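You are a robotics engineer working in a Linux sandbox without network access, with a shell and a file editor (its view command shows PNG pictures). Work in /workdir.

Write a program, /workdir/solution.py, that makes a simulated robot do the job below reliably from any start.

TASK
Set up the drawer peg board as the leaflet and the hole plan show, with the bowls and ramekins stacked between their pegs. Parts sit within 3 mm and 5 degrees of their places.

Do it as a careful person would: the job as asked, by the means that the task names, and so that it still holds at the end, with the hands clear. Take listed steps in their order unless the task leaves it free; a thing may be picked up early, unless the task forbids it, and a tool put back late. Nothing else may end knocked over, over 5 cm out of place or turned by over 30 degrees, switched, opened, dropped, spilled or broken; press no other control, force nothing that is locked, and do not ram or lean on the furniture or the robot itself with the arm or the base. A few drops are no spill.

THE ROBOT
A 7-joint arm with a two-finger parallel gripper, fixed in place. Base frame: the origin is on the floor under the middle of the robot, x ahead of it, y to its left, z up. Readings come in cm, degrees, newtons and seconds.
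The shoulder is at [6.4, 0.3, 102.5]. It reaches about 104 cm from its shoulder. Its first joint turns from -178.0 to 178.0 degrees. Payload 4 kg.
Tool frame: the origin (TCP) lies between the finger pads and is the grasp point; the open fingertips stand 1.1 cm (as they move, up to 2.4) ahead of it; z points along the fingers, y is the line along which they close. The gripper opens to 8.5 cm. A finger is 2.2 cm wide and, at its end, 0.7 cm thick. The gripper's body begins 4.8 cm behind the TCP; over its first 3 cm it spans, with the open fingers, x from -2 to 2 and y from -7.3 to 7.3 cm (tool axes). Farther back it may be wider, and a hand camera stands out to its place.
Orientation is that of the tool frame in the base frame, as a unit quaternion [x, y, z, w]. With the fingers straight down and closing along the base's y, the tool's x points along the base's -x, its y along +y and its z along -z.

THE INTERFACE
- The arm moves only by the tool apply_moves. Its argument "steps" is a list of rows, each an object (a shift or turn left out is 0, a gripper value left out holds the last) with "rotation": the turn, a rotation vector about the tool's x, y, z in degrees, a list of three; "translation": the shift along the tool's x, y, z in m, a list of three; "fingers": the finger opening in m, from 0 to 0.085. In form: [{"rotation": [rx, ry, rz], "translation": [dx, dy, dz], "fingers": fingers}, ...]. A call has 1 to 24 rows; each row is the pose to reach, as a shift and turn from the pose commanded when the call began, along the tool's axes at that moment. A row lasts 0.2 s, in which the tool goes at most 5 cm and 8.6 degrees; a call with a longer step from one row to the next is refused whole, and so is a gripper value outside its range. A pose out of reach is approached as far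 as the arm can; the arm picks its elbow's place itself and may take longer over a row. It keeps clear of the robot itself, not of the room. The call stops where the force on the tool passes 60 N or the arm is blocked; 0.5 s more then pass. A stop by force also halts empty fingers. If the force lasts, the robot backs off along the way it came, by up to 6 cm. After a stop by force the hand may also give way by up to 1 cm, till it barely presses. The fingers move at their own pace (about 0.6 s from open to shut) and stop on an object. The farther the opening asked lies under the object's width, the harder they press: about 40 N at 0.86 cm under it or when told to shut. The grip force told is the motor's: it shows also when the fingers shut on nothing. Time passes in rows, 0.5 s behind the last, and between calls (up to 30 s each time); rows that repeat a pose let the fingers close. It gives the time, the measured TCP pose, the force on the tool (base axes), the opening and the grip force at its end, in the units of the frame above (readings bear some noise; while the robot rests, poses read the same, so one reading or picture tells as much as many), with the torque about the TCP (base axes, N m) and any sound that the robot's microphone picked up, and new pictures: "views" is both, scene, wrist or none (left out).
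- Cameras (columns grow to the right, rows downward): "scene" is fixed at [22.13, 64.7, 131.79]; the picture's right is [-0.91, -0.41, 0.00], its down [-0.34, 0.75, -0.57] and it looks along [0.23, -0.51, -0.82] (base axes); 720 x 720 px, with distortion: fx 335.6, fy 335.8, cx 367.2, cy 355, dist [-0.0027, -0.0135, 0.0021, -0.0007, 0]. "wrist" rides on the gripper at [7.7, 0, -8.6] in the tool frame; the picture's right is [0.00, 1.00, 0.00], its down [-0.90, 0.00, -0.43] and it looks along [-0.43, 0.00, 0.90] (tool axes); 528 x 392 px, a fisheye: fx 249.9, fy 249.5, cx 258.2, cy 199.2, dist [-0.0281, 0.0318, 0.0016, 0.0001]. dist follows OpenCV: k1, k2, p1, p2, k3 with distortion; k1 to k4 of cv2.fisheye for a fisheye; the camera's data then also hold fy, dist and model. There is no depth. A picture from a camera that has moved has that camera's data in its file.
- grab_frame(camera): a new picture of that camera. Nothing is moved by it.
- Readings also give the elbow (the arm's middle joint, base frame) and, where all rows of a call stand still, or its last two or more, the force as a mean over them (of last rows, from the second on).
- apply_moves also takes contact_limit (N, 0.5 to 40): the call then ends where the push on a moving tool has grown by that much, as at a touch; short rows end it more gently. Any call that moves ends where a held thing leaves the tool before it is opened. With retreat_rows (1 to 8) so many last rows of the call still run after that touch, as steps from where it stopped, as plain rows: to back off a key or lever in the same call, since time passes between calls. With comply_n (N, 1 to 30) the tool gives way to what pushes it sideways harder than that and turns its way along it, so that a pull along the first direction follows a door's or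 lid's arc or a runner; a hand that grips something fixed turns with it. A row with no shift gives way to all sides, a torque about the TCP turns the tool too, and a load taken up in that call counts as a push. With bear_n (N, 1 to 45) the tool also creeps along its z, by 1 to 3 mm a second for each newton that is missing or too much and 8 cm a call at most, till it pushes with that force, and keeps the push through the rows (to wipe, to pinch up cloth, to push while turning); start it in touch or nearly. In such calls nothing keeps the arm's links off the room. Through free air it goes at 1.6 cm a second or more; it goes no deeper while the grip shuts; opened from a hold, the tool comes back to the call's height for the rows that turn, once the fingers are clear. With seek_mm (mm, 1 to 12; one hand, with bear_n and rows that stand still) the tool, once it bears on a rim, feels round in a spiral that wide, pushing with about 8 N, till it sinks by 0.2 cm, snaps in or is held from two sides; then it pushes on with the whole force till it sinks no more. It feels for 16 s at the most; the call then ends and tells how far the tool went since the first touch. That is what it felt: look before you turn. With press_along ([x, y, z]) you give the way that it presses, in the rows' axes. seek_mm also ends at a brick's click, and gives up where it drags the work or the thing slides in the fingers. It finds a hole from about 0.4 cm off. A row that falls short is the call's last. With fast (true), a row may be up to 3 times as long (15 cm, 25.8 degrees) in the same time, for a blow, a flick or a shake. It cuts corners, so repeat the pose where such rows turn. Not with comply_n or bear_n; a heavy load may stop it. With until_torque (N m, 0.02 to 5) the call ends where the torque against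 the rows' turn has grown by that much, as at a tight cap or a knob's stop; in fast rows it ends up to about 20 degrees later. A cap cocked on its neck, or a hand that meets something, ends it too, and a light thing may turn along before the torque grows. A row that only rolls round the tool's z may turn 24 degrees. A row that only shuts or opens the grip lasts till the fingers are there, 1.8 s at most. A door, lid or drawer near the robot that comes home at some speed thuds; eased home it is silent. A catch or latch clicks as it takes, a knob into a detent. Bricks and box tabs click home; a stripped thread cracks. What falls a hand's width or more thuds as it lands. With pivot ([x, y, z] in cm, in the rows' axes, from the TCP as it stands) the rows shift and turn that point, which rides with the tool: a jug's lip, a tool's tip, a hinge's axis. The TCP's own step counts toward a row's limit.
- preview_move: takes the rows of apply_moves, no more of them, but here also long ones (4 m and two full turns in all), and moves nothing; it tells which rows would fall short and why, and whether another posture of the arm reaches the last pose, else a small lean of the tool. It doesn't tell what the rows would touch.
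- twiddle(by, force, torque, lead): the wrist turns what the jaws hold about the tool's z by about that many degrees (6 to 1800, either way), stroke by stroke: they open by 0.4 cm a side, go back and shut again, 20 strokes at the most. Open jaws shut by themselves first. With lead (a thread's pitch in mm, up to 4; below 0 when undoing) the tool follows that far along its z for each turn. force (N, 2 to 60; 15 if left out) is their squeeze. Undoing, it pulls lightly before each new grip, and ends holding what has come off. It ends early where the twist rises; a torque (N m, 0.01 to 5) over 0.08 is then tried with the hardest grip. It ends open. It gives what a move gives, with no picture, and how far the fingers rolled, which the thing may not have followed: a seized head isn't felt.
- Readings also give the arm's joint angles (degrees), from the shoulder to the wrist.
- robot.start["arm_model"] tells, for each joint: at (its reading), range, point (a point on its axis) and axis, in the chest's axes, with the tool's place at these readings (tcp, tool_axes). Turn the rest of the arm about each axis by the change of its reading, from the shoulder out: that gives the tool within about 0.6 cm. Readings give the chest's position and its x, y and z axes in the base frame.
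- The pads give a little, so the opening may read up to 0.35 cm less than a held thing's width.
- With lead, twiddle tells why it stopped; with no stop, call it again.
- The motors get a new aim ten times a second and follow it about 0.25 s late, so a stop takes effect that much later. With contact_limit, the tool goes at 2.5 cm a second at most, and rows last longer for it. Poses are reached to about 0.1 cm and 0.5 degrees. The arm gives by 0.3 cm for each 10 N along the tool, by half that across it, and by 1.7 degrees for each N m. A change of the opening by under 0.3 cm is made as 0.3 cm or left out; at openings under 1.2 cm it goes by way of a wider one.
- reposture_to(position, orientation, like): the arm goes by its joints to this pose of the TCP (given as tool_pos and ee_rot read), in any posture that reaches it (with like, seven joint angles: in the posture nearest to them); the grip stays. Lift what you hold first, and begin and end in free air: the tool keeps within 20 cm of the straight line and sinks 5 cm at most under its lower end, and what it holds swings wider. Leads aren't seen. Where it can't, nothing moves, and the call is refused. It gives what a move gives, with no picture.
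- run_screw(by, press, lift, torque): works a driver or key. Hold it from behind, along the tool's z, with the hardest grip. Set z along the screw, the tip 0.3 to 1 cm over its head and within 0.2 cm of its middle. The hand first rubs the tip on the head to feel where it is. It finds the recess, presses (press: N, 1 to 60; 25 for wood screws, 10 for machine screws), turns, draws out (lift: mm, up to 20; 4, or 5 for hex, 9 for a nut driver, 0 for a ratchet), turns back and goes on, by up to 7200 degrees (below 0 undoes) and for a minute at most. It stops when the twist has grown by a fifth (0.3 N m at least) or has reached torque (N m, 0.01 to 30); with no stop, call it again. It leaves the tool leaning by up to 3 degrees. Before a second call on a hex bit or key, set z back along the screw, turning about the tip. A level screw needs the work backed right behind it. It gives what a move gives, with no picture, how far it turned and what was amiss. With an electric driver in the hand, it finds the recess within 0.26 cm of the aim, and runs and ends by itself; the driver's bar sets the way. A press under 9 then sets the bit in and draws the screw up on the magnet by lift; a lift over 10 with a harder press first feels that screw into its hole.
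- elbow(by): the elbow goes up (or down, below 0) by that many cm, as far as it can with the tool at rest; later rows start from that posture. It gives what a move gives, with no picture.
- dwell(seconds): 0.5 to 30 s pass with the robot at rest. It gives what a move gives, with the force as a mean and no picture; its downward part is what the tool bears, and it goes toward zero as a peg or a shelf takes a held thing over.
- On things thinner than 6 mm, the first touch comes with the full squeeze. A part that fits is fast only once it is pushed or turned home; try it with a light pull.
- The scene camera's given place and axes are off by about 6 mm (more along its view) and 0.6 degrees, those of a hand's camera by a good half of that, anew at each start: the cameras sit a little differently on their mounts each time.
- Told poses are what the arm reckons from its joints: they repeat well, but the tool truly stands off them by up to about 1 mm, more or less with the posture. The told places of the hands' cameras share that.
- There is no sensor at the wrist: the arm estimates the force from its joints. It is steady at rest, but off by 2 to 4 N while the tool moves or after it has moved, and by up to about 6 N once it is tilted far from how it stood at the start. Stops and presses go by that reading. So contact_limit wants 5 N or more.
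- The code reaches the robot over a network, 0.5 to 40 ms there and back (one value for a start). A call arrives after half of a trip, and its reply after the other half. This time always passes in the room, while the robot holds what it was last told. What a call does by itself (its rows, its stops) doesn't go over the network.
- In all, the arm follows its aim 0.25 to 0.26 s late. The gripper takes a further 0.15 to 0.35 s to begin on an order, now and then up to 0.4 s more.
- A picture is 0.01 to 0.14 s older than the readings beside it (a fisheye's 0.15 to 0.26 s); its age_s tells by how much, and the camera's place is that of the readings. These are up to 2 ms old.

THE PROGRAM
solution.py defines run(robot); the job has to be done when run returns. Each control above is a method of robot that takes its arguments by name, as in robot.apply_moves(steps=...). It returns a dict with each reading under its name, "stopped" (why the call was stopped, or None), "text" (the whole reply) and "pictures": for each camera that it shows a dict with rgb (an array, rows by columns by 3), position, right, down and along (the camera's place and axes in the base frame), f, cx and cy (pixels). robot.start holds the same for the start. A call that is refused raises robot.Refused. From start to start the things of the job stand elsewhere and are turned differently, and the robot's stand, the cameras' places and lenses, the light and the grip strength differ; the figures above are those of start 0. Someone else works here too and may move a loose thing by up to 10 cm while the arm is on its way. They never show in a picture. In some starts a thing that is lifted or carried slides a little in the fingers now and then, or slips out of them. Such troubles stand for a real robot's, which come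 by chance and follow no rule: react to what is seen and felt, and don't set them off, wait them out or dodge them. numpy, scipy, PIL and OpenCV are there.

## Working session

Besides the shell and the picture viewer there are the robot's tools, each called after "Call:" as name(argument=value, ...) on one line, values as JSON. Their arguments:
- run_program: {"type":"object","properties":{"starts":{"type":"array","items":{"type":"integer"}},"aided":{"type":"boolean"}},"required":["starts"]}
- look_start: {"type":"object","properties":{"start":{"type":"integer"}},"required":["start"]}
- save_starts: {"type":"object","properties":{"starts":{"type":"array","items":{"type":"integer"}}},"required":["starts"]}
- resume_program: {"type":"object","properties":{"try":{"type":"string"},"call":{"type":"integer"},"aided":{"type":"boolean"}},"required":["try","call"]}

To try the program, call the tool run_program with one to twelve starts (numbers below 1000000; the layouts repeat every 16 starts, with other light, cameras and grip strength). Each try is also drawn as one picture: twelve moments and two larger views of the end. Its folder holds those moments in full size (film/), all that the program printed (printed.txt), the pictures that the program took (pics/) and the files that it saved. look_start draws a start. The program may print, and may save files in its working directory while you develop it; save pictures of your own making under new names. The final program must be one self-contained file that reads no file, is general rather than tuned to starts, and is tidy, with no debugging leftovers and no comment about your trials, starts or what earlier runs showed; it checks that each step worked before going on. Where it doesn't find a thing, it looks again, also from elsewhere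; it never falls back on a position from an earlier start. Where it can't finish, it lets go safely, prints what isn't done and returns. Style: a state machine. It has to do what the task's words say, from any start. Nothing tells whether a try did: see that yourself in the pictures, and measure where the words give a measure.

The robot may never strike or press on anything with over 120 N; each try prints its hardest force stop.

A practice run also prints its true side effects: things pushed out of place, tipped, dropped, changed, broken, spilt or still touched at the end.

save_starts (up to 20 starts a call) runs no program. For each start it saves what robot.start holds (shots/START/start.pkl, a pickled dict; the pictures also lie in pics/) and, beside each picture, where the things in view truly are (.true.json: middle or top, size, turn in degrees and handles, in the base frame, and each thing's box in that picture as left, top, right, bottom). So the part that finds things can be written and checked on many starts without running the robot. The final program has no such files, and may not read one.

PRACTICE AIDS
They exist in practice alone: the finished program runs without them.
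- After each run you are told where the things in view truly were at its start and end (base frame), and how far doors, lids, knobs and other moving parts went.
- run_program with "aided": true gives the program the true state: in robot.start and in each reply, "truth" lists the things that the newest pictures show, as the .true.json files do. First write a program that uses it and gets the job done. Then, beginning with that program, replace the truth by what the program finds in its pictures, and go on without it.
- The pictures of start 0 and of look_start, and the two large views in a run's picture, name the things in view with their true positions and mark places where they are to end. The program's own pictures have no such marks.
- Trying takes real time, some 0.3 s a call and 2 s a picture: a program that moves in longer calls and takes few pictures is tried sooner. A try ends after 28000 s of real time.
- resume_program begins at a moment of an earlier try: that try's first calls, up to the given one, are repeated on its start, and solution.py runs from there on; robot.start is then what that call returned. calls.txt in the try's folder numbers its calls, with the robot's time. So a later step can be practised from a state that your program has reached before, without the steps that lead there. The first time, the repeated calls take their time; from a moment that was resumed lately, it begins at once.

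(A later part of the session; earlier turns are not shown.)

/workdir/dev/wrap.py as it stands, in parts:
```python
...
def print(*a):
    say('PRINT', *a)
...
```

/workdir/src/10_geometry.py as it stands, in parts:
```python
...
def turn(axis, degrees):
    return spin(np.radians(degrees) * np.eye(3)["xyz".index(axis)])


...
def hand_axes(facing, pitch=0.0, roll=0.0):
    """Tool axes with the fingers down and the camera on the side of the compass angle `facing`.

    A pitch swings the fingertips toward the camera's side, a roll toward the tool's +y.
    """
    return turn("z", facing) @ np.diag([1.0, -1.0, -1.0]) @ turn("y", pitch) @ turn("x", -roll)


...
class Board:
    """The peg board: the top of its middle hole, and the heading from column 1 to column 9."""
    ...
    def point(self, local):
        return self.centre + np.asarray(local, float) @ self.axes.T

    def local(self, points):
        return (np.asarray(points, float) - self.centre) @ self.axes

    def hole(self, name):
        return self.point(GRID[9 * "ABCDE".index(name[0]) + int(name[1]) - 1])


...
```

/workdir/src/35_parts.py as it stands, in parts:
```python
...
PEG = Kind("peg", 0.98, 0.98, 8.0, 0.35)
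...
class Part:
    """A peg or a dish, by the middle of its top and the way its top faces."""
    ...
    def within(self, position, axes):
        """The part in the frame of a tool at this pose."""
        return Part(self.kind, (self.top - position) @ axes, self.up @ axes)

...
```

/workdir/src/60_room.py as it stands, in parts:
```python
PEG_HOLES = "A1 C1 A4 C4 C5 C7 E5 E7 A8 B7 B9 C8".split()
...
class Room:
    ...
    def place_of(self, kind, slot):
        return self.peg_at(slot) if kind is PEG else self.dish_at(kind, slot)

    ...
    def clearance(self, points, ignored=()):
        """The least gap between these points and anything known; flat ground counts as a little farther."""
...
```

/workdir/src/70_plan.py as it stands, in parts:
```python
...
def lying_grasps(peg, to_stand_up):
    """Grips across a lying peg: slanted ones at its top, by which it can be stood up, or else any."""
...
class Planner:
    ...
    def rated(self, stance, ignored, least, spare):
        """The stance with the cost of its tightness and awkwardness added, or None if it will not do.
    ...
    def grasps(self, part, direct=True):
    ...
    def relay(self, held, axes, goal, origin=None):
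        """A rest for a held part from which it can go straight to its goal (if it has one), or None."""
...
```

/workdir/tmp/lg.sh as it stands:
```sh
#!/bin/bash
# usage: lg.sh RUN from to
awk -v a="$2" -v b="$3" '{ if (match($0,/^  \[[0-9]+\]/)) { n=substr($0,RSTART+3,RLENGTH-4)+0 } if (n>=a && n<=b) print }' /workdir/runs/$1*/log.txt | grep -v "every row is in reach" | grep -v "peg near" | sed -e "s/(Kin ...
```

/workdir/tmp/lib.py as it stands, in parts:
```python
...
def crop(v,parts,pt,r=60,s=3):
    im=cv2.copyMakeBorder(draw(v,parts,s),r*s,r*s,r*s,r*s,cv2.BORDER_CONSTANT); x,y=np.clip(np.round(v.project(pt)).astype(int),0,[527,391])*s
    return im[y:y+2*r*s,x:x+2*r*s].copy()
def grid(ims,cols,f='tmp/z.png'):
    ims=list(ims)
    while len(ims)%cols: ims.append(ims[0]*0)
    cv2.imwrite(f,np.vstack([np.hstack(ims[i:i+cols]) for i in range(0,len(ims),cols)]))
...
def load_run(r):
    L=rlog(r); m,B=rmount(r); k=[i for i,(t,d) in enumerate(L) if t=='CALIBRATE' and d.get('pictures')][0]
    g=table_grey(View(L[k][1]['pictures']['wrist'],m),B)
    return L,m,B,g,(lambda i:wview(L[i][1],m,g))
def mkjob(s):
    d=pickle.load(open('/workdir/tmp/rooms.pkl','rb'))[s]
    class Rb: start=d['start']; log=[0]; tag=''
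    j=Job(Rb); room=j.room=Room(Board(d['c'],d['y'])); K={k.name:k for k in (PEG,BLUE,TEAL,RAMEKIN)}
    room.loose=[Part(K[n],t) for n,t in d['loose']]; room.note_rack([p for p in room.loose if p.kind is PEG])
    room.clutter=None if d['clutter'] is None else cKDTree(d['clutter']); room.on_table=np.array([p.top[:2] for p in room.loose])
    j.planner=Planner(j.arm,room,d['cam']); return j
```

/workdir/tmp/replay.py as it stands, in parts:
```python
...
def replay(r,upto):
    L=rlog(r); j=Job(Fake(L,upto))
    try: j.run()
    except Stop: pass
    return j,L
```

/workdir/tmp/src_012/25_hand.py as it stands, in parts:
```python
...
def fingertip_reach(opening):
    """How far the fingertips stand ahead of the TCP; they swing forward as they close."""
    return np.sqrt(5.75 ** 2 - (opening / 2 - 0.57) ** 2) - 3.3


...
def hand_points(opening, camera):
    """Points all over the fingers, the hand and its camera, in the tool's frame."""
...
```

View /workdir/tmp/z.png

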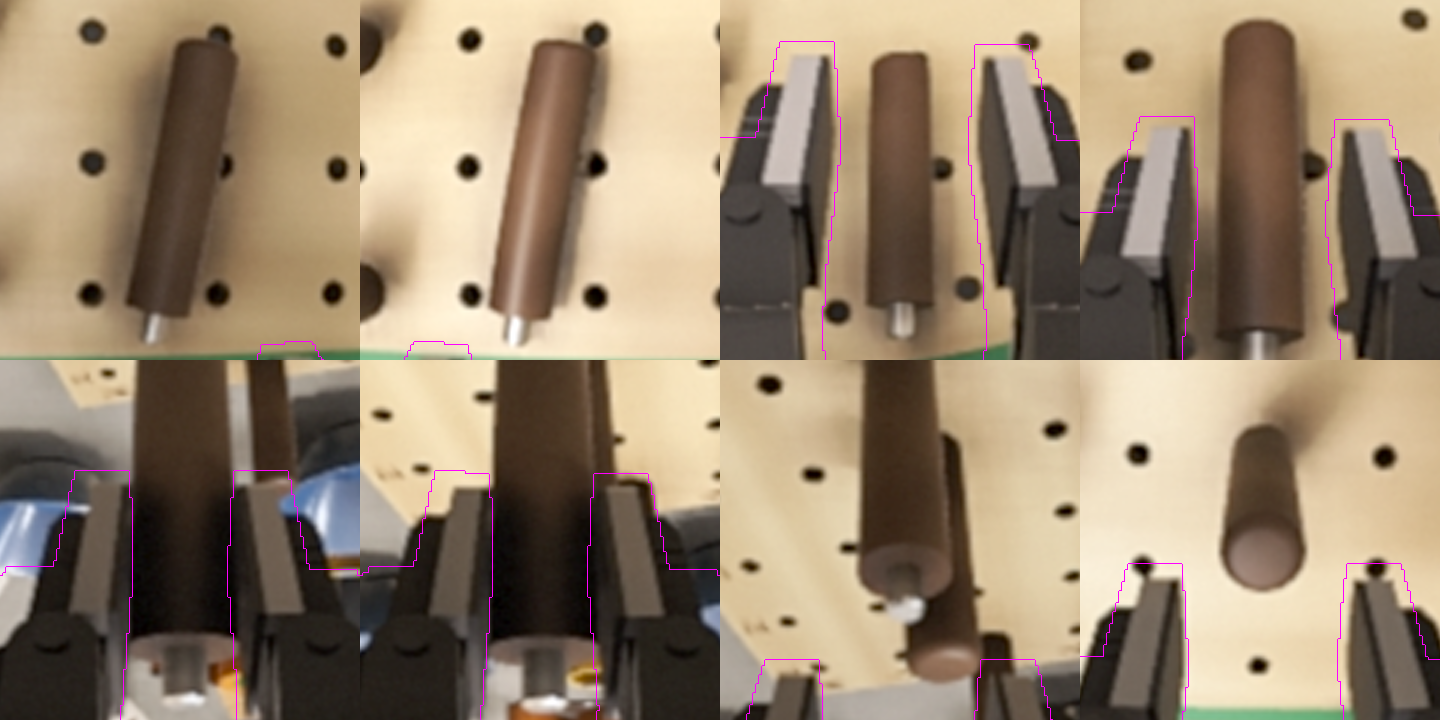

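```bash
cd /workdir && tmp/lg.sh 021_start210 236 360 200 | grep -v "^  \[.*PIC  $" | cut -c1-180 | head -120
```

```text
  [237] n=21 t=447.1 p=[50.66, 20.28, 94.44] F=[-1.3, -0.8, -0.5] op=0.0 q=[34, 30, 15, 86, -8, 65, 8] PIC stopped in row 13: the held thing left the tool; the commanded pose is no
   halted: stopped in row 13: the held thing left the tool; the commanded pose is now the measured one
   setback CARRY ('peg', 'B9') -> RECOVER call 237
## RECOVER ('peg', 'B9')
  [238] n=4 t=448.4 p=[50.69, 20.3, 97.42] F=[-0.7, -1.0, -2.7] op=0.0 q=[34, 28, 15, 83, -7, 70, 7]   
## SURVEY ('peg', 'B9')
   bar [-10.73  -7.37   1.06] 91 [0.94 0.83 0.64 0.89] [1. 1. 1. 1.] False
   bar [-19.85  26.06  -0.45] 78 [0.56 0.5  0.55] [0.54 0.58 0.3 ] False
   bar [-9.03 24.51  0.91] 104 [0.48 0.56] [0.82 0.78] False
   bar [-19.86  26.1   -0.5 ] 78 [0.58 0.47 0.56] [0.54 0.58 0.31] False
   bar [10.32 -2.73  0.9 ] 97 [0.73 0.34 0.68 0.38] [0.68 0.61 0.69  nan] False
   bar [ 4.33 -7.32  0.28] 84 [0.23 0.49 0.42 0.22] [0.55 0.23 0.33 0.31] False
survey: seated 10 stacked [0, 0, 0] loose BBTTTRRRpp
     blue bowl [-28.56  -5.69   3.5 ] 0 [1. 1. 1. 1.]
     blue bowl [-27.73   9.1    3.5 ] 0 [1. 1. 1. 1.]
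     teal bowl [24.79 -7.77  2.29] 0 [1. 1. 1. 1.]
     teal bowl [36.56 -1.95  2.29] 0 [1.   1.   0.75 0.75]
     teal bowl [28.38 10.3   2.29] 0 [0.97 1.   0.92 0.9 ]
     ramekin [ 38.22 -13.69   1.7 ] 0 [0.84 0.81 0.81 0.81]
     ramekin [-39.64  10.82   1.7 ] 0 [0.92 0.88 0.86 0.73]
     ramekin [-39.72  -7.85   1.7 ] 0 [0.71 0.66 0.84 0.88]
     peg [-13.91  -4.95   1.  ] 91 [0.94 0.83 0.64 0.89]
     peg [8.52 0.81 0.42] 97 [0.73 0.34 0.68 0.38]
## CHOOSE ('peg', 'B9')
## EXAMINE ('peg', 'B9')
   ends [np.float64(0.8376623376623377), np.float64(1.0170454545454546)] [array([0.72, 0.11, 0.09]), array([0.28, 0.73, 0.24])] [[nan, nan], [nan, nan]]
   examined [10.28 -2.84  0.87] 84 120 0.49 []
   setback EXAMINE ('peg', 'B9') -> CHOOSE call 261
## CHOOSE ('peg', 'B9')
## EXAMINE ('peg', 'B9')
   ends [np.float64(2.7574796351519497), np.float64(1.7504311508753085)] [array([0.86, 0.98, 0.86]), array([0.91, 0.57, 0.8 ])] [[0.38808882236480713, 0.5284817218780518], [0.05252
   examined [-10.74  -7.38   1.07] 91 -38 0.94 []
## CHOOSE ('peg', 'B9')
## APPROACH ('peg', 'B9')
   found [ 0.01 -0.01  0.08] (array([0.88, 0.94, 0.92]), array([34.44, 37.62, 76.57]), [])
  [268] n=12 t=515.3 p=[35.01, 33.69, 81.82] F=[0.1, -1.7, 1.1] op=3.41 q=[25, 42, -37, 104, 34, 46, 19]   
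  [269] elbow n=0 t=517.1 p=[35.02, 33.7, 81.84] F=[-0.5, -0.8, -1.3] op=3.41 q=[43, 36, -9, 104, 8, 40, 42]   ['out of reach, approached as far as the arm can: row 1']
   found [ 0.01 -0.    0.02] (array([0.88, 0.92, 0.94, 0.91]), array([34.45, 37.62, 76.59]), [])
## GRASP ('peg', 'B9')
  [271] n=8 t=520.8 p=[35.07, 33.63, 78.32] F=[-0.3, -1.1, 1.0] op=3.41 q=[44, 40, -8, 106, 9, 35, 42]   
  [272] n=2 t=522.1 p=[35.07, 33.63, 78.33] F=[-0.3, -1.1, 1.2] op=1.97 q=[44, 40, -8, 106, 9, 35, 42]   
  [273] n=4 t=523.5 p=[35.07, 33.66, 79.85] F=[-0.5, -0.7, -2.7] op=1.97 q=[43, 38, -8, 105, 9, 37, 42]   
  [274] n=5 t=525.0 p=[35.06, 33.69, 89.97] F=[-1.0, -1.1, -1.3] op=1.97 q=[42, 28, -10, 99, 6, 53, 44]   
## CARRY ('peg', 'B9')
   relay to [ 27.5  -17.5   -0.52]
   load [-0.01  0.02  0.04] [ 0.   -0.57  0.01] [[1.   0.14 0.91]] top [52.62  2.5  88.12] lean 90.66 []
## SET_DOWN ('peg', 'B9')
  [277] n=2 t=533.3 p=[55.7, -0.1, 89.9] F=[-1.0, -0.2, -1.3] op=1.97 q=[-11, 35, -16, 88, 11, 58, 131]   
  [278] n=24 t=538.6 p=[55.62, -0.11, 78.9] F=[-1.2, -1.3, 0.2] op=1.97 q=[-9, 44, -14, 95, 15, 43, 128]   
  [279] n=11 t=541.3 p=[55.7, -0.1, 77.54] F=[-0.2, -1.9, 1.4] op=1.97 q=[-9, 46, -14, 95, 15, 41, 128]   
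  [280] n=5 t=542.8 p=[55.62, -0.09, 76.97] F=[0.0, -1.2, 0.9] op=1.97 q=[-9, 46, -14, 95, 15, 40, 127]   
  [281] n=4 t=544.1 p=[55.67, -0.07, 76.84] F=[-0.5, -1.2, 4.2] op=1.97 q=[-9, 46, -14, 95, 16, 40, 127]   
   set down at [-0.04  0.02  0.22] False way [ 0.  0. -1.]
## RELEASE ('peg', 'B9')
  [282] n=2 t=545.9 p=[55.66, -0.07, 76.85] F=[0.4, -1.2, 0.1] op=3.0 q=[-9, 46, -14, 95, 16, 40, 127]   
  [283] n=5 t=547.4 p=[55.65, -0.15, 79.66] F=[-0.7, -1.5, -1.9] op=3.0 q=[-10, 44, -15, 95, 15, 44, 128]   
   setback RELEASE ('peg', 'B9') -> CHOOSE call 284
## CHOOSE ('peg', 'B9')
## EXAMINE ('peg', 'B9')
  [286] n=24 t=555.5 p=[51.53, 4.83, 86.69] F=[-0.5, -1.4, -1.6] op=8.52 q=[21, 24, 18, 121, -20, 18, 16]   
   ends [np.float64(2.7067879167470066), np.float64(1.921216944232583)] [array([0.91, 1.  , 0.8 ]), array([0.91, 0.84, 0.77])] [[0.2609512209892273, 0.5367457866668701], [0.0269303
   examined [ 27.46 -17.65  -0.45] 90 4 0.94 []
## CHOOSE ('peg', 'B9')
## APPROACH ('peg', 'B9')
   found [-0.  0. -0.] (array([0.86, 0.92, 0.92]), array([52.49,  2.43, 74.99]), [])
  [292] n=15 t=566.8 p=[53.23, 1.77, 80.35] F=[-0.4, -0.7, -0.7] op=3.36 q=[54, 46, 47, 124, -40, 2, -22]   
  [293] elbow n=0 t=571.9 p=[53.25, 1.8, 80.37] F=[-0.4, -1.3, -0.6] op=3.36 q=[45, 42, 34, 124, 77, 9, -138]   ['out of reach, approached as far as the arm can: row 1']
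   found [-0.    0.01  0.02] (array([0.86, 0.92, 0.92, 0.85]), array([52.48,  2.44, 75.01]), [])
## GRASP ('peg', 'B9')
  [295] n=8 t=575.8 p=[53.32, 1.79, 76.91] F=[-0.1, -1.4, 0.4] op=3.36 q=[57, 56, 53, 124, 74, -10, -142]   
  [296] n=2 t=577.2 p=[53.31, 1.79, 76.91] F=[-0.1, -1.5, 0.4] op=1.97 q=[57, 56, 53, 124, 74, -10, -142]   
  [297] elbow n=0 t=581.2 p=[53.32, 1.79, 76.91] F=[-0.3, -0.7, -0.9] op=1.97 q=[51, 51, 42, 124, 0, -3, -65]   ['out of reach, approached as far as the arm can: row 1']
  [298] n=4 t=582.5 p=[53.3, 1.74, 78.38] F=[-0.5, -0.6, -1.7] op=1.97 q=[51, 49, 44, 124, 0, -1, -64]   
  [299] elbow n=0 t=586.8 p=[53.24, 1.84, 78.49] F=[1.5, 0.0, -2.0] op=1.97 q=[34, 42, 18, 124, -84, -19, 24]   ['out of reach, approached as far as the arm can: row 1']
  [300] n=5 t=588.5 p=[53.3, 1.79, 90.14] F=[-0.5, -1.6, -1.8] op=1.97 q=[18, 25, -4, 119, -116, -36, 65]   
## CARRY ('peg', 'B9')
  [302] n=8 t=590.7 p=[44.78, 16.47, 100.06] F=[0.5, -1.9, -0.1] op=1.97 q=[-9, 18, -50, 103, -151, -60, 136]   
  [303] n=6 t=592.4 p=[39.75, 25.28, 105.97] F=[-0.2, -1.2, -1.2] op=1.97 q=[-7, 32, -74, 84, -149, -86, 152]   
  [304] elbow n=0 t=594.2 p=[39.74, 25.28, 105.98] F=[-0.6, -1.3, -0.7] op=1.97 q=[8, 20, -41, 85, -167, -80, 168]   ['out of reach, approached as far as the arm can: row 1']
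  [305] n=4 t=595.7 p=[47.74, 31.38, 108.52] F=[-1.3, -0.7, -0.5] op=1.97 q=[-8, 22, -63, 90, -150, -57, 157]   
  [306] elbow n=0 t=597.4 p=[47.7, 31.37, 108.5] F=[-0.2, -0.9, -1.4] op=1.97 q=[9, 15, -36, 90, -167, -53, 170]   ['out of reach, approached as far as the arm can: row 1']
  [307] n=5 t=598.9 p=[55.59, 37.43, 111.04] F=[-1.0, -1.3, -2.1] op=1.97 q=[6, 17, -39, 99, -143, -20, 149]   
  [308] n=4 t=600.2 p=[59.57, 40.52, 113.97] F=[0.9, -0.8, -1.6] op=1.97 q=[21, 18, -20, 98, -128, -7, 132]   
  [309] n=4 t=602.0 p=[61.96, 42.33, 113.98] F=[-0.4, 0.9, -1.6] op=1.97 q=[61, 22, 33, 104, -141, 18, 133]   
  REFUSED reposture_to it found no way there; nothing moved
   halted: it found no way there; nothing moved
   setback CARRY ('peg', 'B9') -> RECOVER call 309
## RECOVER ('peg', 'B9')
  [310] n=2 t=603.0 p=[61.97, 42.31, 113.96] F=[-0.5, 0.8, -1.6] op=1.97 q=[61, 22, 33, 104, -140, 18, 133]   
  [312] n=4 t=605.7 p=[54.24, 36.29, 111.18] F=[1.1, -0.1, -1.3] op=1.97 q=[-5, 20, -56, 96, -138, -31, 147]   
  [313] elbow n=0 t=606.8 p=[54.17, 36.39, 111.2] F=[1.5, -0.2, -1.7] op=1.97 q=[1, 18, -47, 97, -147, -28, 153]   ['out of reach, approached as far as the arm can: row 1']
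  [314] n=3 t=608.1 p=[47.52, 31.28, 108.76] F=[0.9, -0.2, -0.6] op=1.97 q=[-10, 24, -68, 89, -147, -59, 154]   
  [315] elbow n=0 t=609.4 p=[47.54, 31.3, 108.77] F=[-0.2, -0.1, -0.7] op=1.97 q=[-2, 18, -52, 90, -158, -56, 163]   ['out of reach, approached as far as the arm can: row 1']
  [316] n=5 t=611.0 p=[39.74, 25.31, 106.01] F=[0.1, 0.4, -1.1] op=1.97 q=[-6, 31, -71, 84, -151, -86, 153]   
  [317] elbow n=0 t=613.1 p=[39.69, 25.3, 105.96] F=[-0.4, -0.9, -0.6] op=1.97 q=[16, 18, -30, 85, -171, -80, 172]   ['out of reach, approached as far as the arm can: row 1']
  [318] n=4 t=614.4 p=[47.69, 31.44, 108.48] F=[-0.6, -1.5, -2.0] op=1.97 q=[-2, 19, -53, 90, -157, -55, 162]   
  [319] n=5 t=615.9 p=[55.58, 37.53, 111.01] F=[-0.6, -0.4, -0.6] op=1.97 q=[-1, 20, -50, 99, -130, -23, 138]   
  [320] n=4 t=617.2 p=[59.59, 40.56, 113.98] F=[0.1, -0.3, -1.8] op=1.97 q=[14, 19, -31, 98, -111, -10, 117]   
  [321] n=4 t=619.5 p=[61.99, 42.36, 114.01] F=[-1.0, -0.4, -1.1] op=1.97 q=[3, 29, -49, 101, -48, -23, 63]   
  [322] repost n=0 t=623.4 p=[61.95, 42.38, 114.04] F=[2.2, 1.1, -1.5] op=1.97 q=[34, 21, -3, 103, 0, -13, 2]   
  [323] repost n=0 t=628.8 p=[39.76, 25.3, 105.94] F=[-0.3, 0.0, -0.9] op=1.97 q=[36, 16, 0, 85, 0, 79, 1]   
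## CARRY ('peg', 'B9')
  [325] n=12 t=631.9 p=[46.86, 21.2, 100.84] F=[-0.9, -0.8, -1.5] op=1.97 q=[20, 16, 9, 100, -30, 59, -21]   
   board 13 22 [ 0.04  0.01 -0.  ] 0.02 0.12
   load [ 0.   -0.01 -0.02] [-0.05 -0.62  0.07] [[0.91 0.75 0.67]] top [56.67 17.6  95.3 ] lean 0.82 []
## INSERT ('peg', 'B9')
   board 10 21 [ 0.03 -0.01  0.05] -0.08 0.12
   load [ 0.   -0.08 -0.02] [-0.17 -0.51  0.24] [[1.   0.95 0.93]] top [56.85 17.64 87.66] lean 0.72 []
  [328] n=6 t=640.3 p=[56.16, 15.75, 84.41] F=[-0.1, -0.6, 0.2] op=1.97 q=[-4, 48, 11, 107, -80, 64, -29]   
  [329] n=6 t=642.0 p=[56.23, 15.74, 83.76] F=[-0.3, -0.5, 0.7] op=1.97 q=[-4, 49, 10, 107, -80, 64, -28]   
  [330] n=13 t=645.1 p=[56.24, 15.78, 82.51] F=[-1.9, -1.9, 9.5] op=1.97 q=[-5, 51, 10, 106, -81, 64, -26]   
   insert from [ 0.03 -0.02  0.35] depth 0.88 False
## RELEASE ('peg', 'B9')
  [331] n=2 t=646.9 p=[56.23, 15.76, 82.51] F=[-0.3, -0.8, 1.8] op=3.05 q=[-5, 51, 10, 106, -81, 64, -26]   
  [332] n=5 t=648.4 p=[56.25, 15.75, 85.09] F=[-0.7, -0.6, -1.1] op=3.05 q=[-4, 47, 10, 107, -79, 64, -30]   
## CHECK_PEG ('peg', 'B9')
   placed B9 [-0.   -0.    0.08] 0.17 [1.   0.95 1.  ] []
## CHOOSE ('peg', 'B9')
   setback CHOOSE ('peg', 'C8') -> SURVEY call 333
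## SURVEY ('peg', 'C8')
```

```bash
cd /workdir && cat > tmp/t51.py <<'E'
exec(open('tmp/lib.py').read())
L,m,B,g,V=load_run('021_start210')
k=[i for i,(t,d) in enumerate(L) if t=='EXAMINE' and d.get('pictures')]
print(k)
mid=B.point([9,-5,0.97])
ims=[crop(V(i),[],mid,100,2) for i in (k[0],k[1],k[6],k[7],k[-2],k[-1])]
grid(ims,3)
E
python3 tmp/t51.py
```

```text
[259, 261, 263, 265, 287, 289, 355, 357, 378, 380, 402, 404, 426, 428]
```

View /workdir/tmp/z.png

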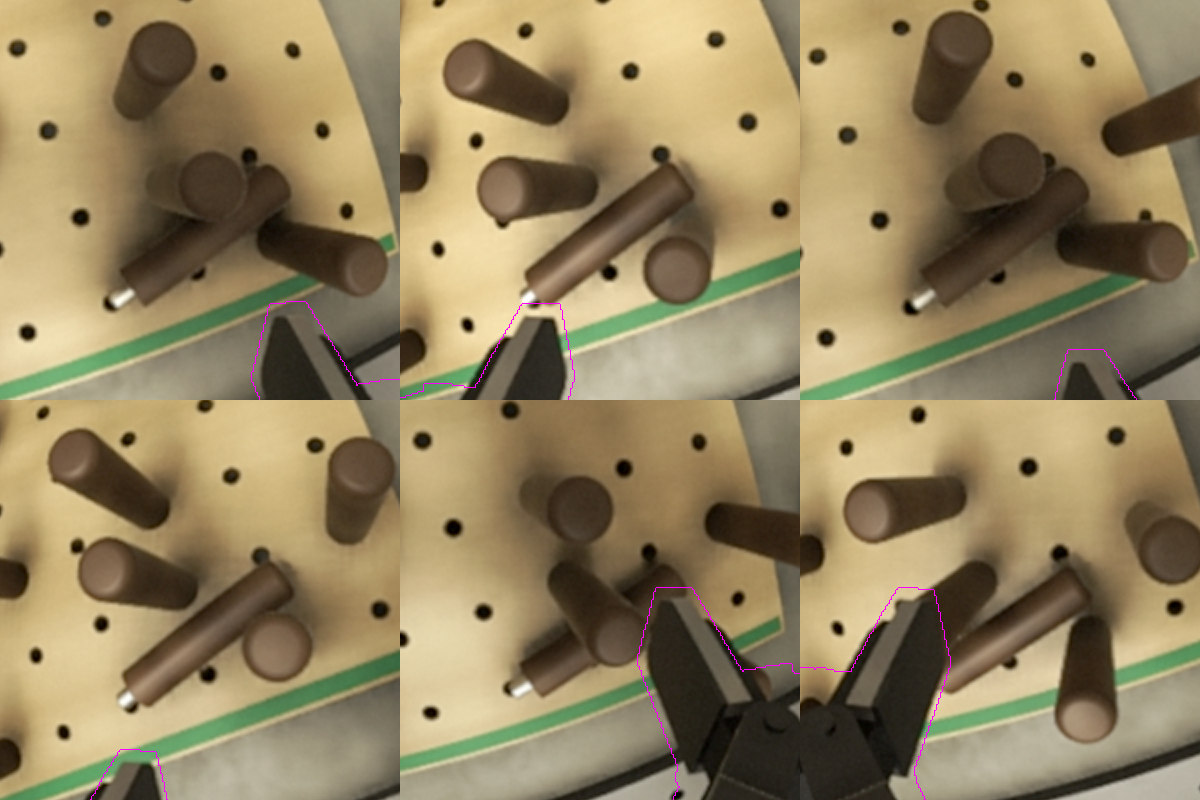

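```bash
cd /workdir && for r in runs/01[2-9]* runs/02*; do [ -f $r/log.txt ] && awk -v r=$r '/^## /{st=$0} /held thing left/ && /^  \[/{print r, st, $1,$3,$4,$5,$6,$7, $0~/thud/?"thud":""; match($0,/stopped in row [0-9]+/); print "      ",substr($0,RSTART,RLENGTH)}' $r/log.txt; done | sed -e "s/(Kind(name='\([a-z ]*\)'[^)]*)/(\1/" | paste - -; ls runs | grep -c start; grep -h "slid \|miss depth -0.[4-9]" runs/01[2-9]*/printed.txt runs/02*/printed.txt | wc -l; cat tmp/replay.py
```

```text
runs/012_start5 ## GRASP ('peg', 'C4') [154] n=5 t=308.9 p=[42.78, 31.69, 90.02] 	       stopped in row 5
runs/012_start7 ## GRASP ('peg', 'A4') [67] n=5 t=127.9 p=[27.03, 41.2, 91.83] 	       stopped in row 3
runs/012_start7 ## GRASP ('ramekin', 1) [439] n=5 t=822.3 p=[8.65, 72.02, 89.26] 	       stopped in row 5
runs/012_start7 ## GRASP ('ramekin', 1) [493] n=5 t=927.3 p=[17.05, 82.49, 89.57] 	       stopped in row 5
runs/012_start8 ## GRASP ('blue bowl', 1) [254] n=5 t=480.3 p=[29.93, 63.32, 91.86] 	       stopped in row 5
runs/014_start13 ## GRASP ('ramekin', 0) [390] n=5 t=707.2 p=[8.01, 49.52, 89.29] 	       stopped in row 5
runs/018_start15 ## GRASP ('blue bowl', 1) [289] n=5 t=526.5 p=[35.65, 63.66, 92.21] 	       stopped in row 5
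runs/018_start15 ## GRASP ('teal bowl', 2) [439] n=5 t=781.5 p=[81.0, 19.8, 90.94] 	       stopped in row 5
runs/018_start5 ## CARRY ('peg', 'E7') [153] n=15 t=287.6 p=[51.01, 38.01, 94.48] thud	       stopped in row 14
runs/018_start6 ## GRASP ('teal bowl', 2) [347] n=5 t=633.3 p=[60.38, -32.26, 90.75] 	       stopped in row 5
runs/021_start210 ## CARRY ('peg', 'C4') [87] n=14 t=180.4 p=[40.11, 30.28, 94.49] thud	       stopped in row 7
runs/021_start210 ## CARRY ('peg', 'B9') [237] n=21 t=447.1 p=[50.66, 20.28, 94.44] thud	       stopped in row 13
runs/021_start219 ## CARRY ('peg', 'C5') [107] n=24 t=216.9 p=[42.75, 47.7, 94.55] thud	       stopped in row 16
runs/021_start219 ## GRASP ('teal bowl', 2) [434] n=5 t=813.0 p=[74.79, 31.25, 91.04] 	       stopped in row 5
47
37
exec(open('/workdir/tmp/lib.py').read())
def truth_near(*a): return ''
def say(*a): pass
class Stop(BaseException): pass
class Fake:
    class Refused(Exception): pass
    def __init__(s,L,upto): s.L=L; s.upto=upto; s.start=L[0][1]; s.log=[0]; s.tag=''
    def __getattr__(s,name):
        def call(**kw):
            i=len(s.log)
            if i>s.upto: raise Stop
            if s.L[i][0]!=s.tag: print('diverged at',i,s.L[i][0],s.tag); raise Stop
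            s.log.append(0); return s.L[i][1]
        return call
def replay(r,upto):
    L=rlog(r); j=Job(Fake(L,upto))
    try: j.run()
    except Stop: pass
    return j,L
```

```bash
cd /workdir && cp -r src tmp/src_021 && cat > tmp/t52.py <<'E'
exec(open('tmp/replay.py').read())
t=time.time(); j,L=replay('021_start210',357); print(time.time()-t)
P=j.planner; part=j.part; room=j.room
print(room.board.local(part.top),room.board.local(part.foot))
for g in lying_grasps(part,False):
    r=P.rated(g,[part],-5,False)
    hand=P.hand(g.opening)@g.axes.T+g.position
    print(np.round((part.top-g.position)@part.up,1),round(np.degrees(np.arcsin(g.axes[:,2]@part.up))),round(g.axes[:,0]@part.up,1),g.opening,'reach' if r else 'NO', round(room.clearance(hand,[part]),2)) if g.opening<3 else 0
gs=P.grasps(part,False); print(len(gs))
for g in gs[:6]:
    t=time.time(); print(g.cost, P.relay(part.within(g.position,g.axes),g.axes,room.place_of(*j.slot),part), time.time()-t)
pickle.dump(dict(c=room.board.centre,y=room.board.yaw,top=part.top,up=part.up),open('tmp/p210.pkl','wb'))
E
timeout 550 python3 tmp/t52.py
```

```text
diverged at 310 RECOVER CARRY
48.77825474739075
[ 23.46 -17.9   -0.46] [ 31.44 -17.38  -0.45]
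1.4 15 -1.0 2.7 reach 0.82
2.8 15 -1.0 2.7 reach 0.83
4.2 15 -1.0 2.7 reach 0.83
5.6 15 -1.0 2.7 reach 0.83
7.0 15 -1.0 2.7 reach 0.83
1.2 0 -1.0 2.7 reach 0.82
2.6 0 -1.0 2.7 reach 0.83
4.0 0 -1.0 2.7 reach 0.83
5.4 0 -1.0 2.7 reach 0.83
6.8 0 -1.0 2.7 reach 0.83
1.0 -15 -1.0 2.7 reach 0.82
2.4 -15 -1.0 2.7 reach 0.83
3.8 -15 -1.0 2.7 reach 0.83
5.2 -15 -1.0 2.7 reach 0.83
6.6 -15 -1.0 2.7 reach 0.83
0.8 -30 -0.9 2.7 reach 0.82
2.2 -30 -0.9 2.7 reach 0.82
3.6 -30 -0.9 2.7 reach 0.82
5.0 -30 -0.9 2.7 reach 0.83
6.4 -30 -0.9 2.7 reach 0.83
0.3 -45 -0.7 2.7 reach 0.81
1.7 -45 -0.7 2.7 reach 0.82
3.1 -45 -0.7 2.7 reach 0.82
4.5 -45 -0.7 2.7 reach 0.64
5.9 -45 -0.7 2.7 reach 0.57
1.0 -15 1.0 2.7 reach 0.82
2.4 -15 1.0 2.7 reach 0.83
3.8 -15 1.0 2.7 reach 0.83
5.2 -15 1.0 2.7 reach 0.83
6.6 -15 1.0 2.7 reach 0.83
1.2 0 1.0 2.7 reach 0.82
2.6 0 1.0 2.7 reach 0.83
4.0 0 1.0 2.7 reach 0.83
5.4 0 1.0 2.7 reach 0.83
6.8 0 1.0 2.7 reach 0.83
1.4 15 1.0 2.7 reach 0.82
2.8 15 1.0 2.7 reach 0.83
4.2 15 1.0 2.7 reach 0.83
5.6 15 1.0 2.7 reach 0.83
7.0 15 1.0 2.7 reach 0.83
1.6 30 0.9 2.7 reach 0.82
3.0 30 0.9 2.7 reach 0.82
4.4 30 0.9 2.7 reach 0.82
5.8 30 0.9 2.7 reach 0.83
7.2 30 0.9 2.7 reach 0.83
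2.1 45 0.7 2.7 reach 0.81
3.5 45 0.7 2.7 reach 0.82
4.9 45 0.7 2.7 NO 0.82
6.3 45 0.7 2.7 NO 0.82
7.7 45 0.7 2.7 NO 0.82
94
0.32942967855483524 <__main__.Part object at 0x7f8b0599b460> 2.4874162673950195
0.9938976136937688 <__main__.Part object at 0x7f8b0599a820> 2.1547036170959473
1.012379652364546 <__main__.Part object at 0x7f8b0599b2a0> 0.3045079708099365
1.0467858894140298 <__main__.Part object at 0x7f8b0599b460> 2.75638747215271
1.1840359836470942 <__main__.Part object at 0x7f8b0599a820> 0.3056645393371582
1.3243200178147427 <__main__.Part object at 0x7f8b0599b2a0> 2.4269065856933594
```

```bash
cd /workdir && cat > tmp/t53.py <<'E'
exec(open('tmp/lib.py').read())
j=mkjob(2); room=j.room; P=j.planner; B=room.board
room.loose=[p for p in room.loose if p.kind is not PEG]
room.seated=set(PEG_HOLES[:11])
d=turn('z',B.yaw+196)[:,0]; part=Part(PEG,B.point([8.83,-6.38,1.0])-4*d,-d); room.loose.append(part)
for g in lying_grasps(part,False):
    if g.opening>3: continue
    r=P.rated(g,[part],-5,False)
    hand=P.hand(g.opening)@g.axes.T+g.position
    c=room.clearance(hand,[part])
    if c>-0.1: print(np.round((part.top-g.position)@part.up,1),round(np.degrees(np.arcsin(g.axes[:,2]@part.up))),round(g.axes[:,0]@part.up,1),g.opening,'reach' if r else 'NO', round(c,2), P.rated(g,[part],0.3,False) is not None)
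print(len(P.grasps(part,False)))
E
timeout 550 python3 tmp/t53.py; ls start0/pics; python3 - <<'E'
import json
print(open('/workdir/start0/pics/000_scene.json').read()[:600])
E
```

```text
7.0 15 1.0 2.7 reach 0.25 False
0
000_scene.json
000_scene.png
000_wrist.json
000_wrist.png
{"position": [22.13, 64.7, 131.79], "right": [-0.91, -0.4146, 0.0], "down": [-0.342, 0.7508, -0.5651], "along": [0.2343, -0.5143, -0.825], "f": 335.6, "cx": 367.2, "cy": 355.0, "fy": 335.8, "dist": [-0.0027, -0.0135, 0.0021, -0.0007, 0], "model": "radial", "age_s": 0.102}
```

```bash
cd /workdir && cat > tmp/t54.py <<'E'
exec(open('tmp/lib.py').read())
rng=np.random.default_rng(0)
B=Board([0,0,0],0); H=np.array([B.hole(h)[:2] for h in PEG_HOLES])
hand=hand_points(2.7,(7.7,0,-8.6))
def family(pitches,alongs,rolls):
    out=[]
    for swing,pitch,roll in product((0,180),pitches,rolls):
        axes=turn('x',roll)@hand_axes(swing,pitch)
        s,c=np.sin(np.radians(pitch)),np.cos(np.radians(pitch)); x=-0.6*np.clip(pitch/30,-1,1)
        on=np.array([x,0,fingertip_reach(2.0)-(0.75-0.035*abs(roll)-(1.1-abs(x))*abs(s))/c])
        pts=(hand-on)@axes.T+[0,0,0.98]
        if pts[:,2].min()<-0.1: continue
        pts=pts[pts[:,2]<8.3]
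        out.append((cKDTree(pts[:,:2]),alongs,(swing,pitch,roll)))
    return out
def best(fam,pegs):
    b=-9
    for tree,alongs,key in fam:
        q=pegs[None]-np.array([[a-4,0] for a in alongs])[:,None]
        d=tree.query(q.reshape(-1,2))[0].reshape(len(alongs),-1).min(1)-0.98
        b=max(b,d.max())
    return b
F0=family((-15,0,15,30,45),(1.2,2.6,4,5.4,6.8),(0,))
F1=family(range(-30,61,10),np.linspace(0.5,7.5,11),(0,))
F2=family(range(-30,61,10),np.linspace(0.5,7.5,11),(0,-12,12))
F3=family(range(-30,61,10),np.linspace(-0.2,8.2,13),(0,-12,12))
print([len(f) for f in (F0,F1,F2,F3)])
for n in (3,4,6,8,10,11):
    R=[]
    while len(R)<150:
        nxt=H[n]; c=nxt+rng.normal(0,6,2)
        if abs(c[0])>17 or abs(c[1])>10: continue
        a=rng.uniform(0,2*np.pi); M=np.array([[np.cos(a),-np.sin(a)],[np.sin(a),np.cos(a)]])
        pegs=(H[:n]-c)@M
        if (np.hypot(np.maximum(np.abs(pegs[:,0])-4,0),np.maximum(np.abs(pegs[:,1])-0.98,0))<0.98).any(): continue
        if rng.random()<0.5:
            s=rng.choice([-1,1]); ahead=pegs[(np.abs(pegs[:,0])<4.5)&(pegs[:,1]*s>0)]
            if len(ahead): pegs=pegs-[0,s*((ahead[:,1]*s).min()-1.96)]
        R.append([best(f,pegs) for f in (F0,F1,F2,F3)])
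    R=np.array(R); print(n,(R>0.3).mean(0),(R>0.15).mean(0),(R>-0.1).mean(0))
E
timeout 550 python3 tmp/t54.py
```

```text
[10, 20, 60, 60]
3 [0.99 1.   1.   1.  ] [1. 1. 1. 1.] [1. 1. 1. 1.]
4 [0.97 1.   1.   1.  ] [0.99 1.   1.   1.  ] [1. 1. 1. 1.]
6 [0.95 0.97 0.99 0.99] [0.95 0.98 0.99 1.  ] [0.97 0.99 1.   1.  ]
8 [0.95 0.97 0.98 0.98] [0.97 0.97 0.99 0.99] [0.99 0.99 1.   1.  ]
10 [0.79 0.85 0.93 0.96] [0.8  0.88 0.95 0.96] [0.9  0.94 0.99 1.  ]
11 [0.67 0.77 0.9  0.95] [0.71 0.78 0.93 0.97] [0.81 0.91 0.99 1.  ]
```

```bash
cd /workdir && tmp/lg.sh 021_start210 87 112 200 | grep -v "^  \[" ; cat > tmp/t55.py <<'E'
exec(open('tmp/lib.py').read())
L,m,B,g,V=load_run('021_start210')
k=[i for i,(t,d) in enumerate(L) if t=='SURVEY' and d.get('pictures') and 87<i<112]
mid=B.point([-10.7,-7.4,0.97])
ims=[crop(V(i),[],mid,70,2) for i in k]
grid(ims,6)
E
python3 tmp/t55.py
```

```text
   halted: stopped in row 7: the held thing left the tool; the commanded pose is now the measured one
   setback CARRY ('peg', 'C4') -> RECOVER call 87
## RECOVER ('peg', 'C4')
## SURVEY ('peg', 'C4')
   bar [-11.    -8.99   0.37] 79 [0.45 0.49 0.34 0.64] [0.34 0.73  nan 0.6 ] False
   bar [-15.54  -5.47   1.11] 112 [0.27 0.42 0.38 0.6 ] [0.41 0.6  0.32 0.46] False
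   bar [-7.   26.12 -0.49] 87 [0.45 0.12 0.44 0.45] [0.23 0.36 0.69 0.57] False
survey: seated 3 stacked [0, 0, 0] loose PPPPPPPPBBTTTRRR
     peg [-10.42 -18.9    7.95] 0 [1.   0.92]
     peg [  2.17 -18.58   7.96] 0 [0.98 0.94]
     peg [-27.19 -19.36   7.89] 0 [1.   0.85 0.8 ]
     peg [-23.   -19.24   7.92] 0 [1.   0.98 0.98]
     peg [ 10.57 -18.36   7.95] 0 [1.   0.95 0.76]
     peg [ 14.77 -18.24   7.96] 0 [1.   0.79 0.91 0.7 ]
     peg [ 18.95 -18.14   7.94] 0 [1.   0.88 0.91 0.77]
     peg [  6.36 -18.48   7.94] 0 [0.94 0.91]
     blue bowl [-28.57  -5.72   3.5 ] 0 [1. 1. 1. 1.]
     blue bowl [-27.73   9.08   3.5 ] 0 [1.   1.   1.   0.64]
     teal bowl [24.77 -7.75  2.29] 0 [1. 1. 1. 1.]
     teal bowl [36.55 -1.95  2.29] 0 [1. 1. 1. 1.]
     teal bowl [28.39 10.24  2.29] 0 [1.   0.97 0.97 0.97]
     ramekin [ 38.27 -13.65   1.7 ] 0 [1.   1.   1.   0.71]
     ramekin [-39.76  -7.88   1.7 ] 0 [0.88 0.91 0.94 1.  ]
     ramekin [-39.87  11.02   1.09] 0 [0.97 0.97]
## CHOOSE ('peg', 'C4')
## APPROACH ('peg', 'C4')
   found [ 0.03 -0.01  0.  ] (array([0.97]), array([36.67, 16.64, 83.49]), [])
## GRASP ('peg', 'C4')
```

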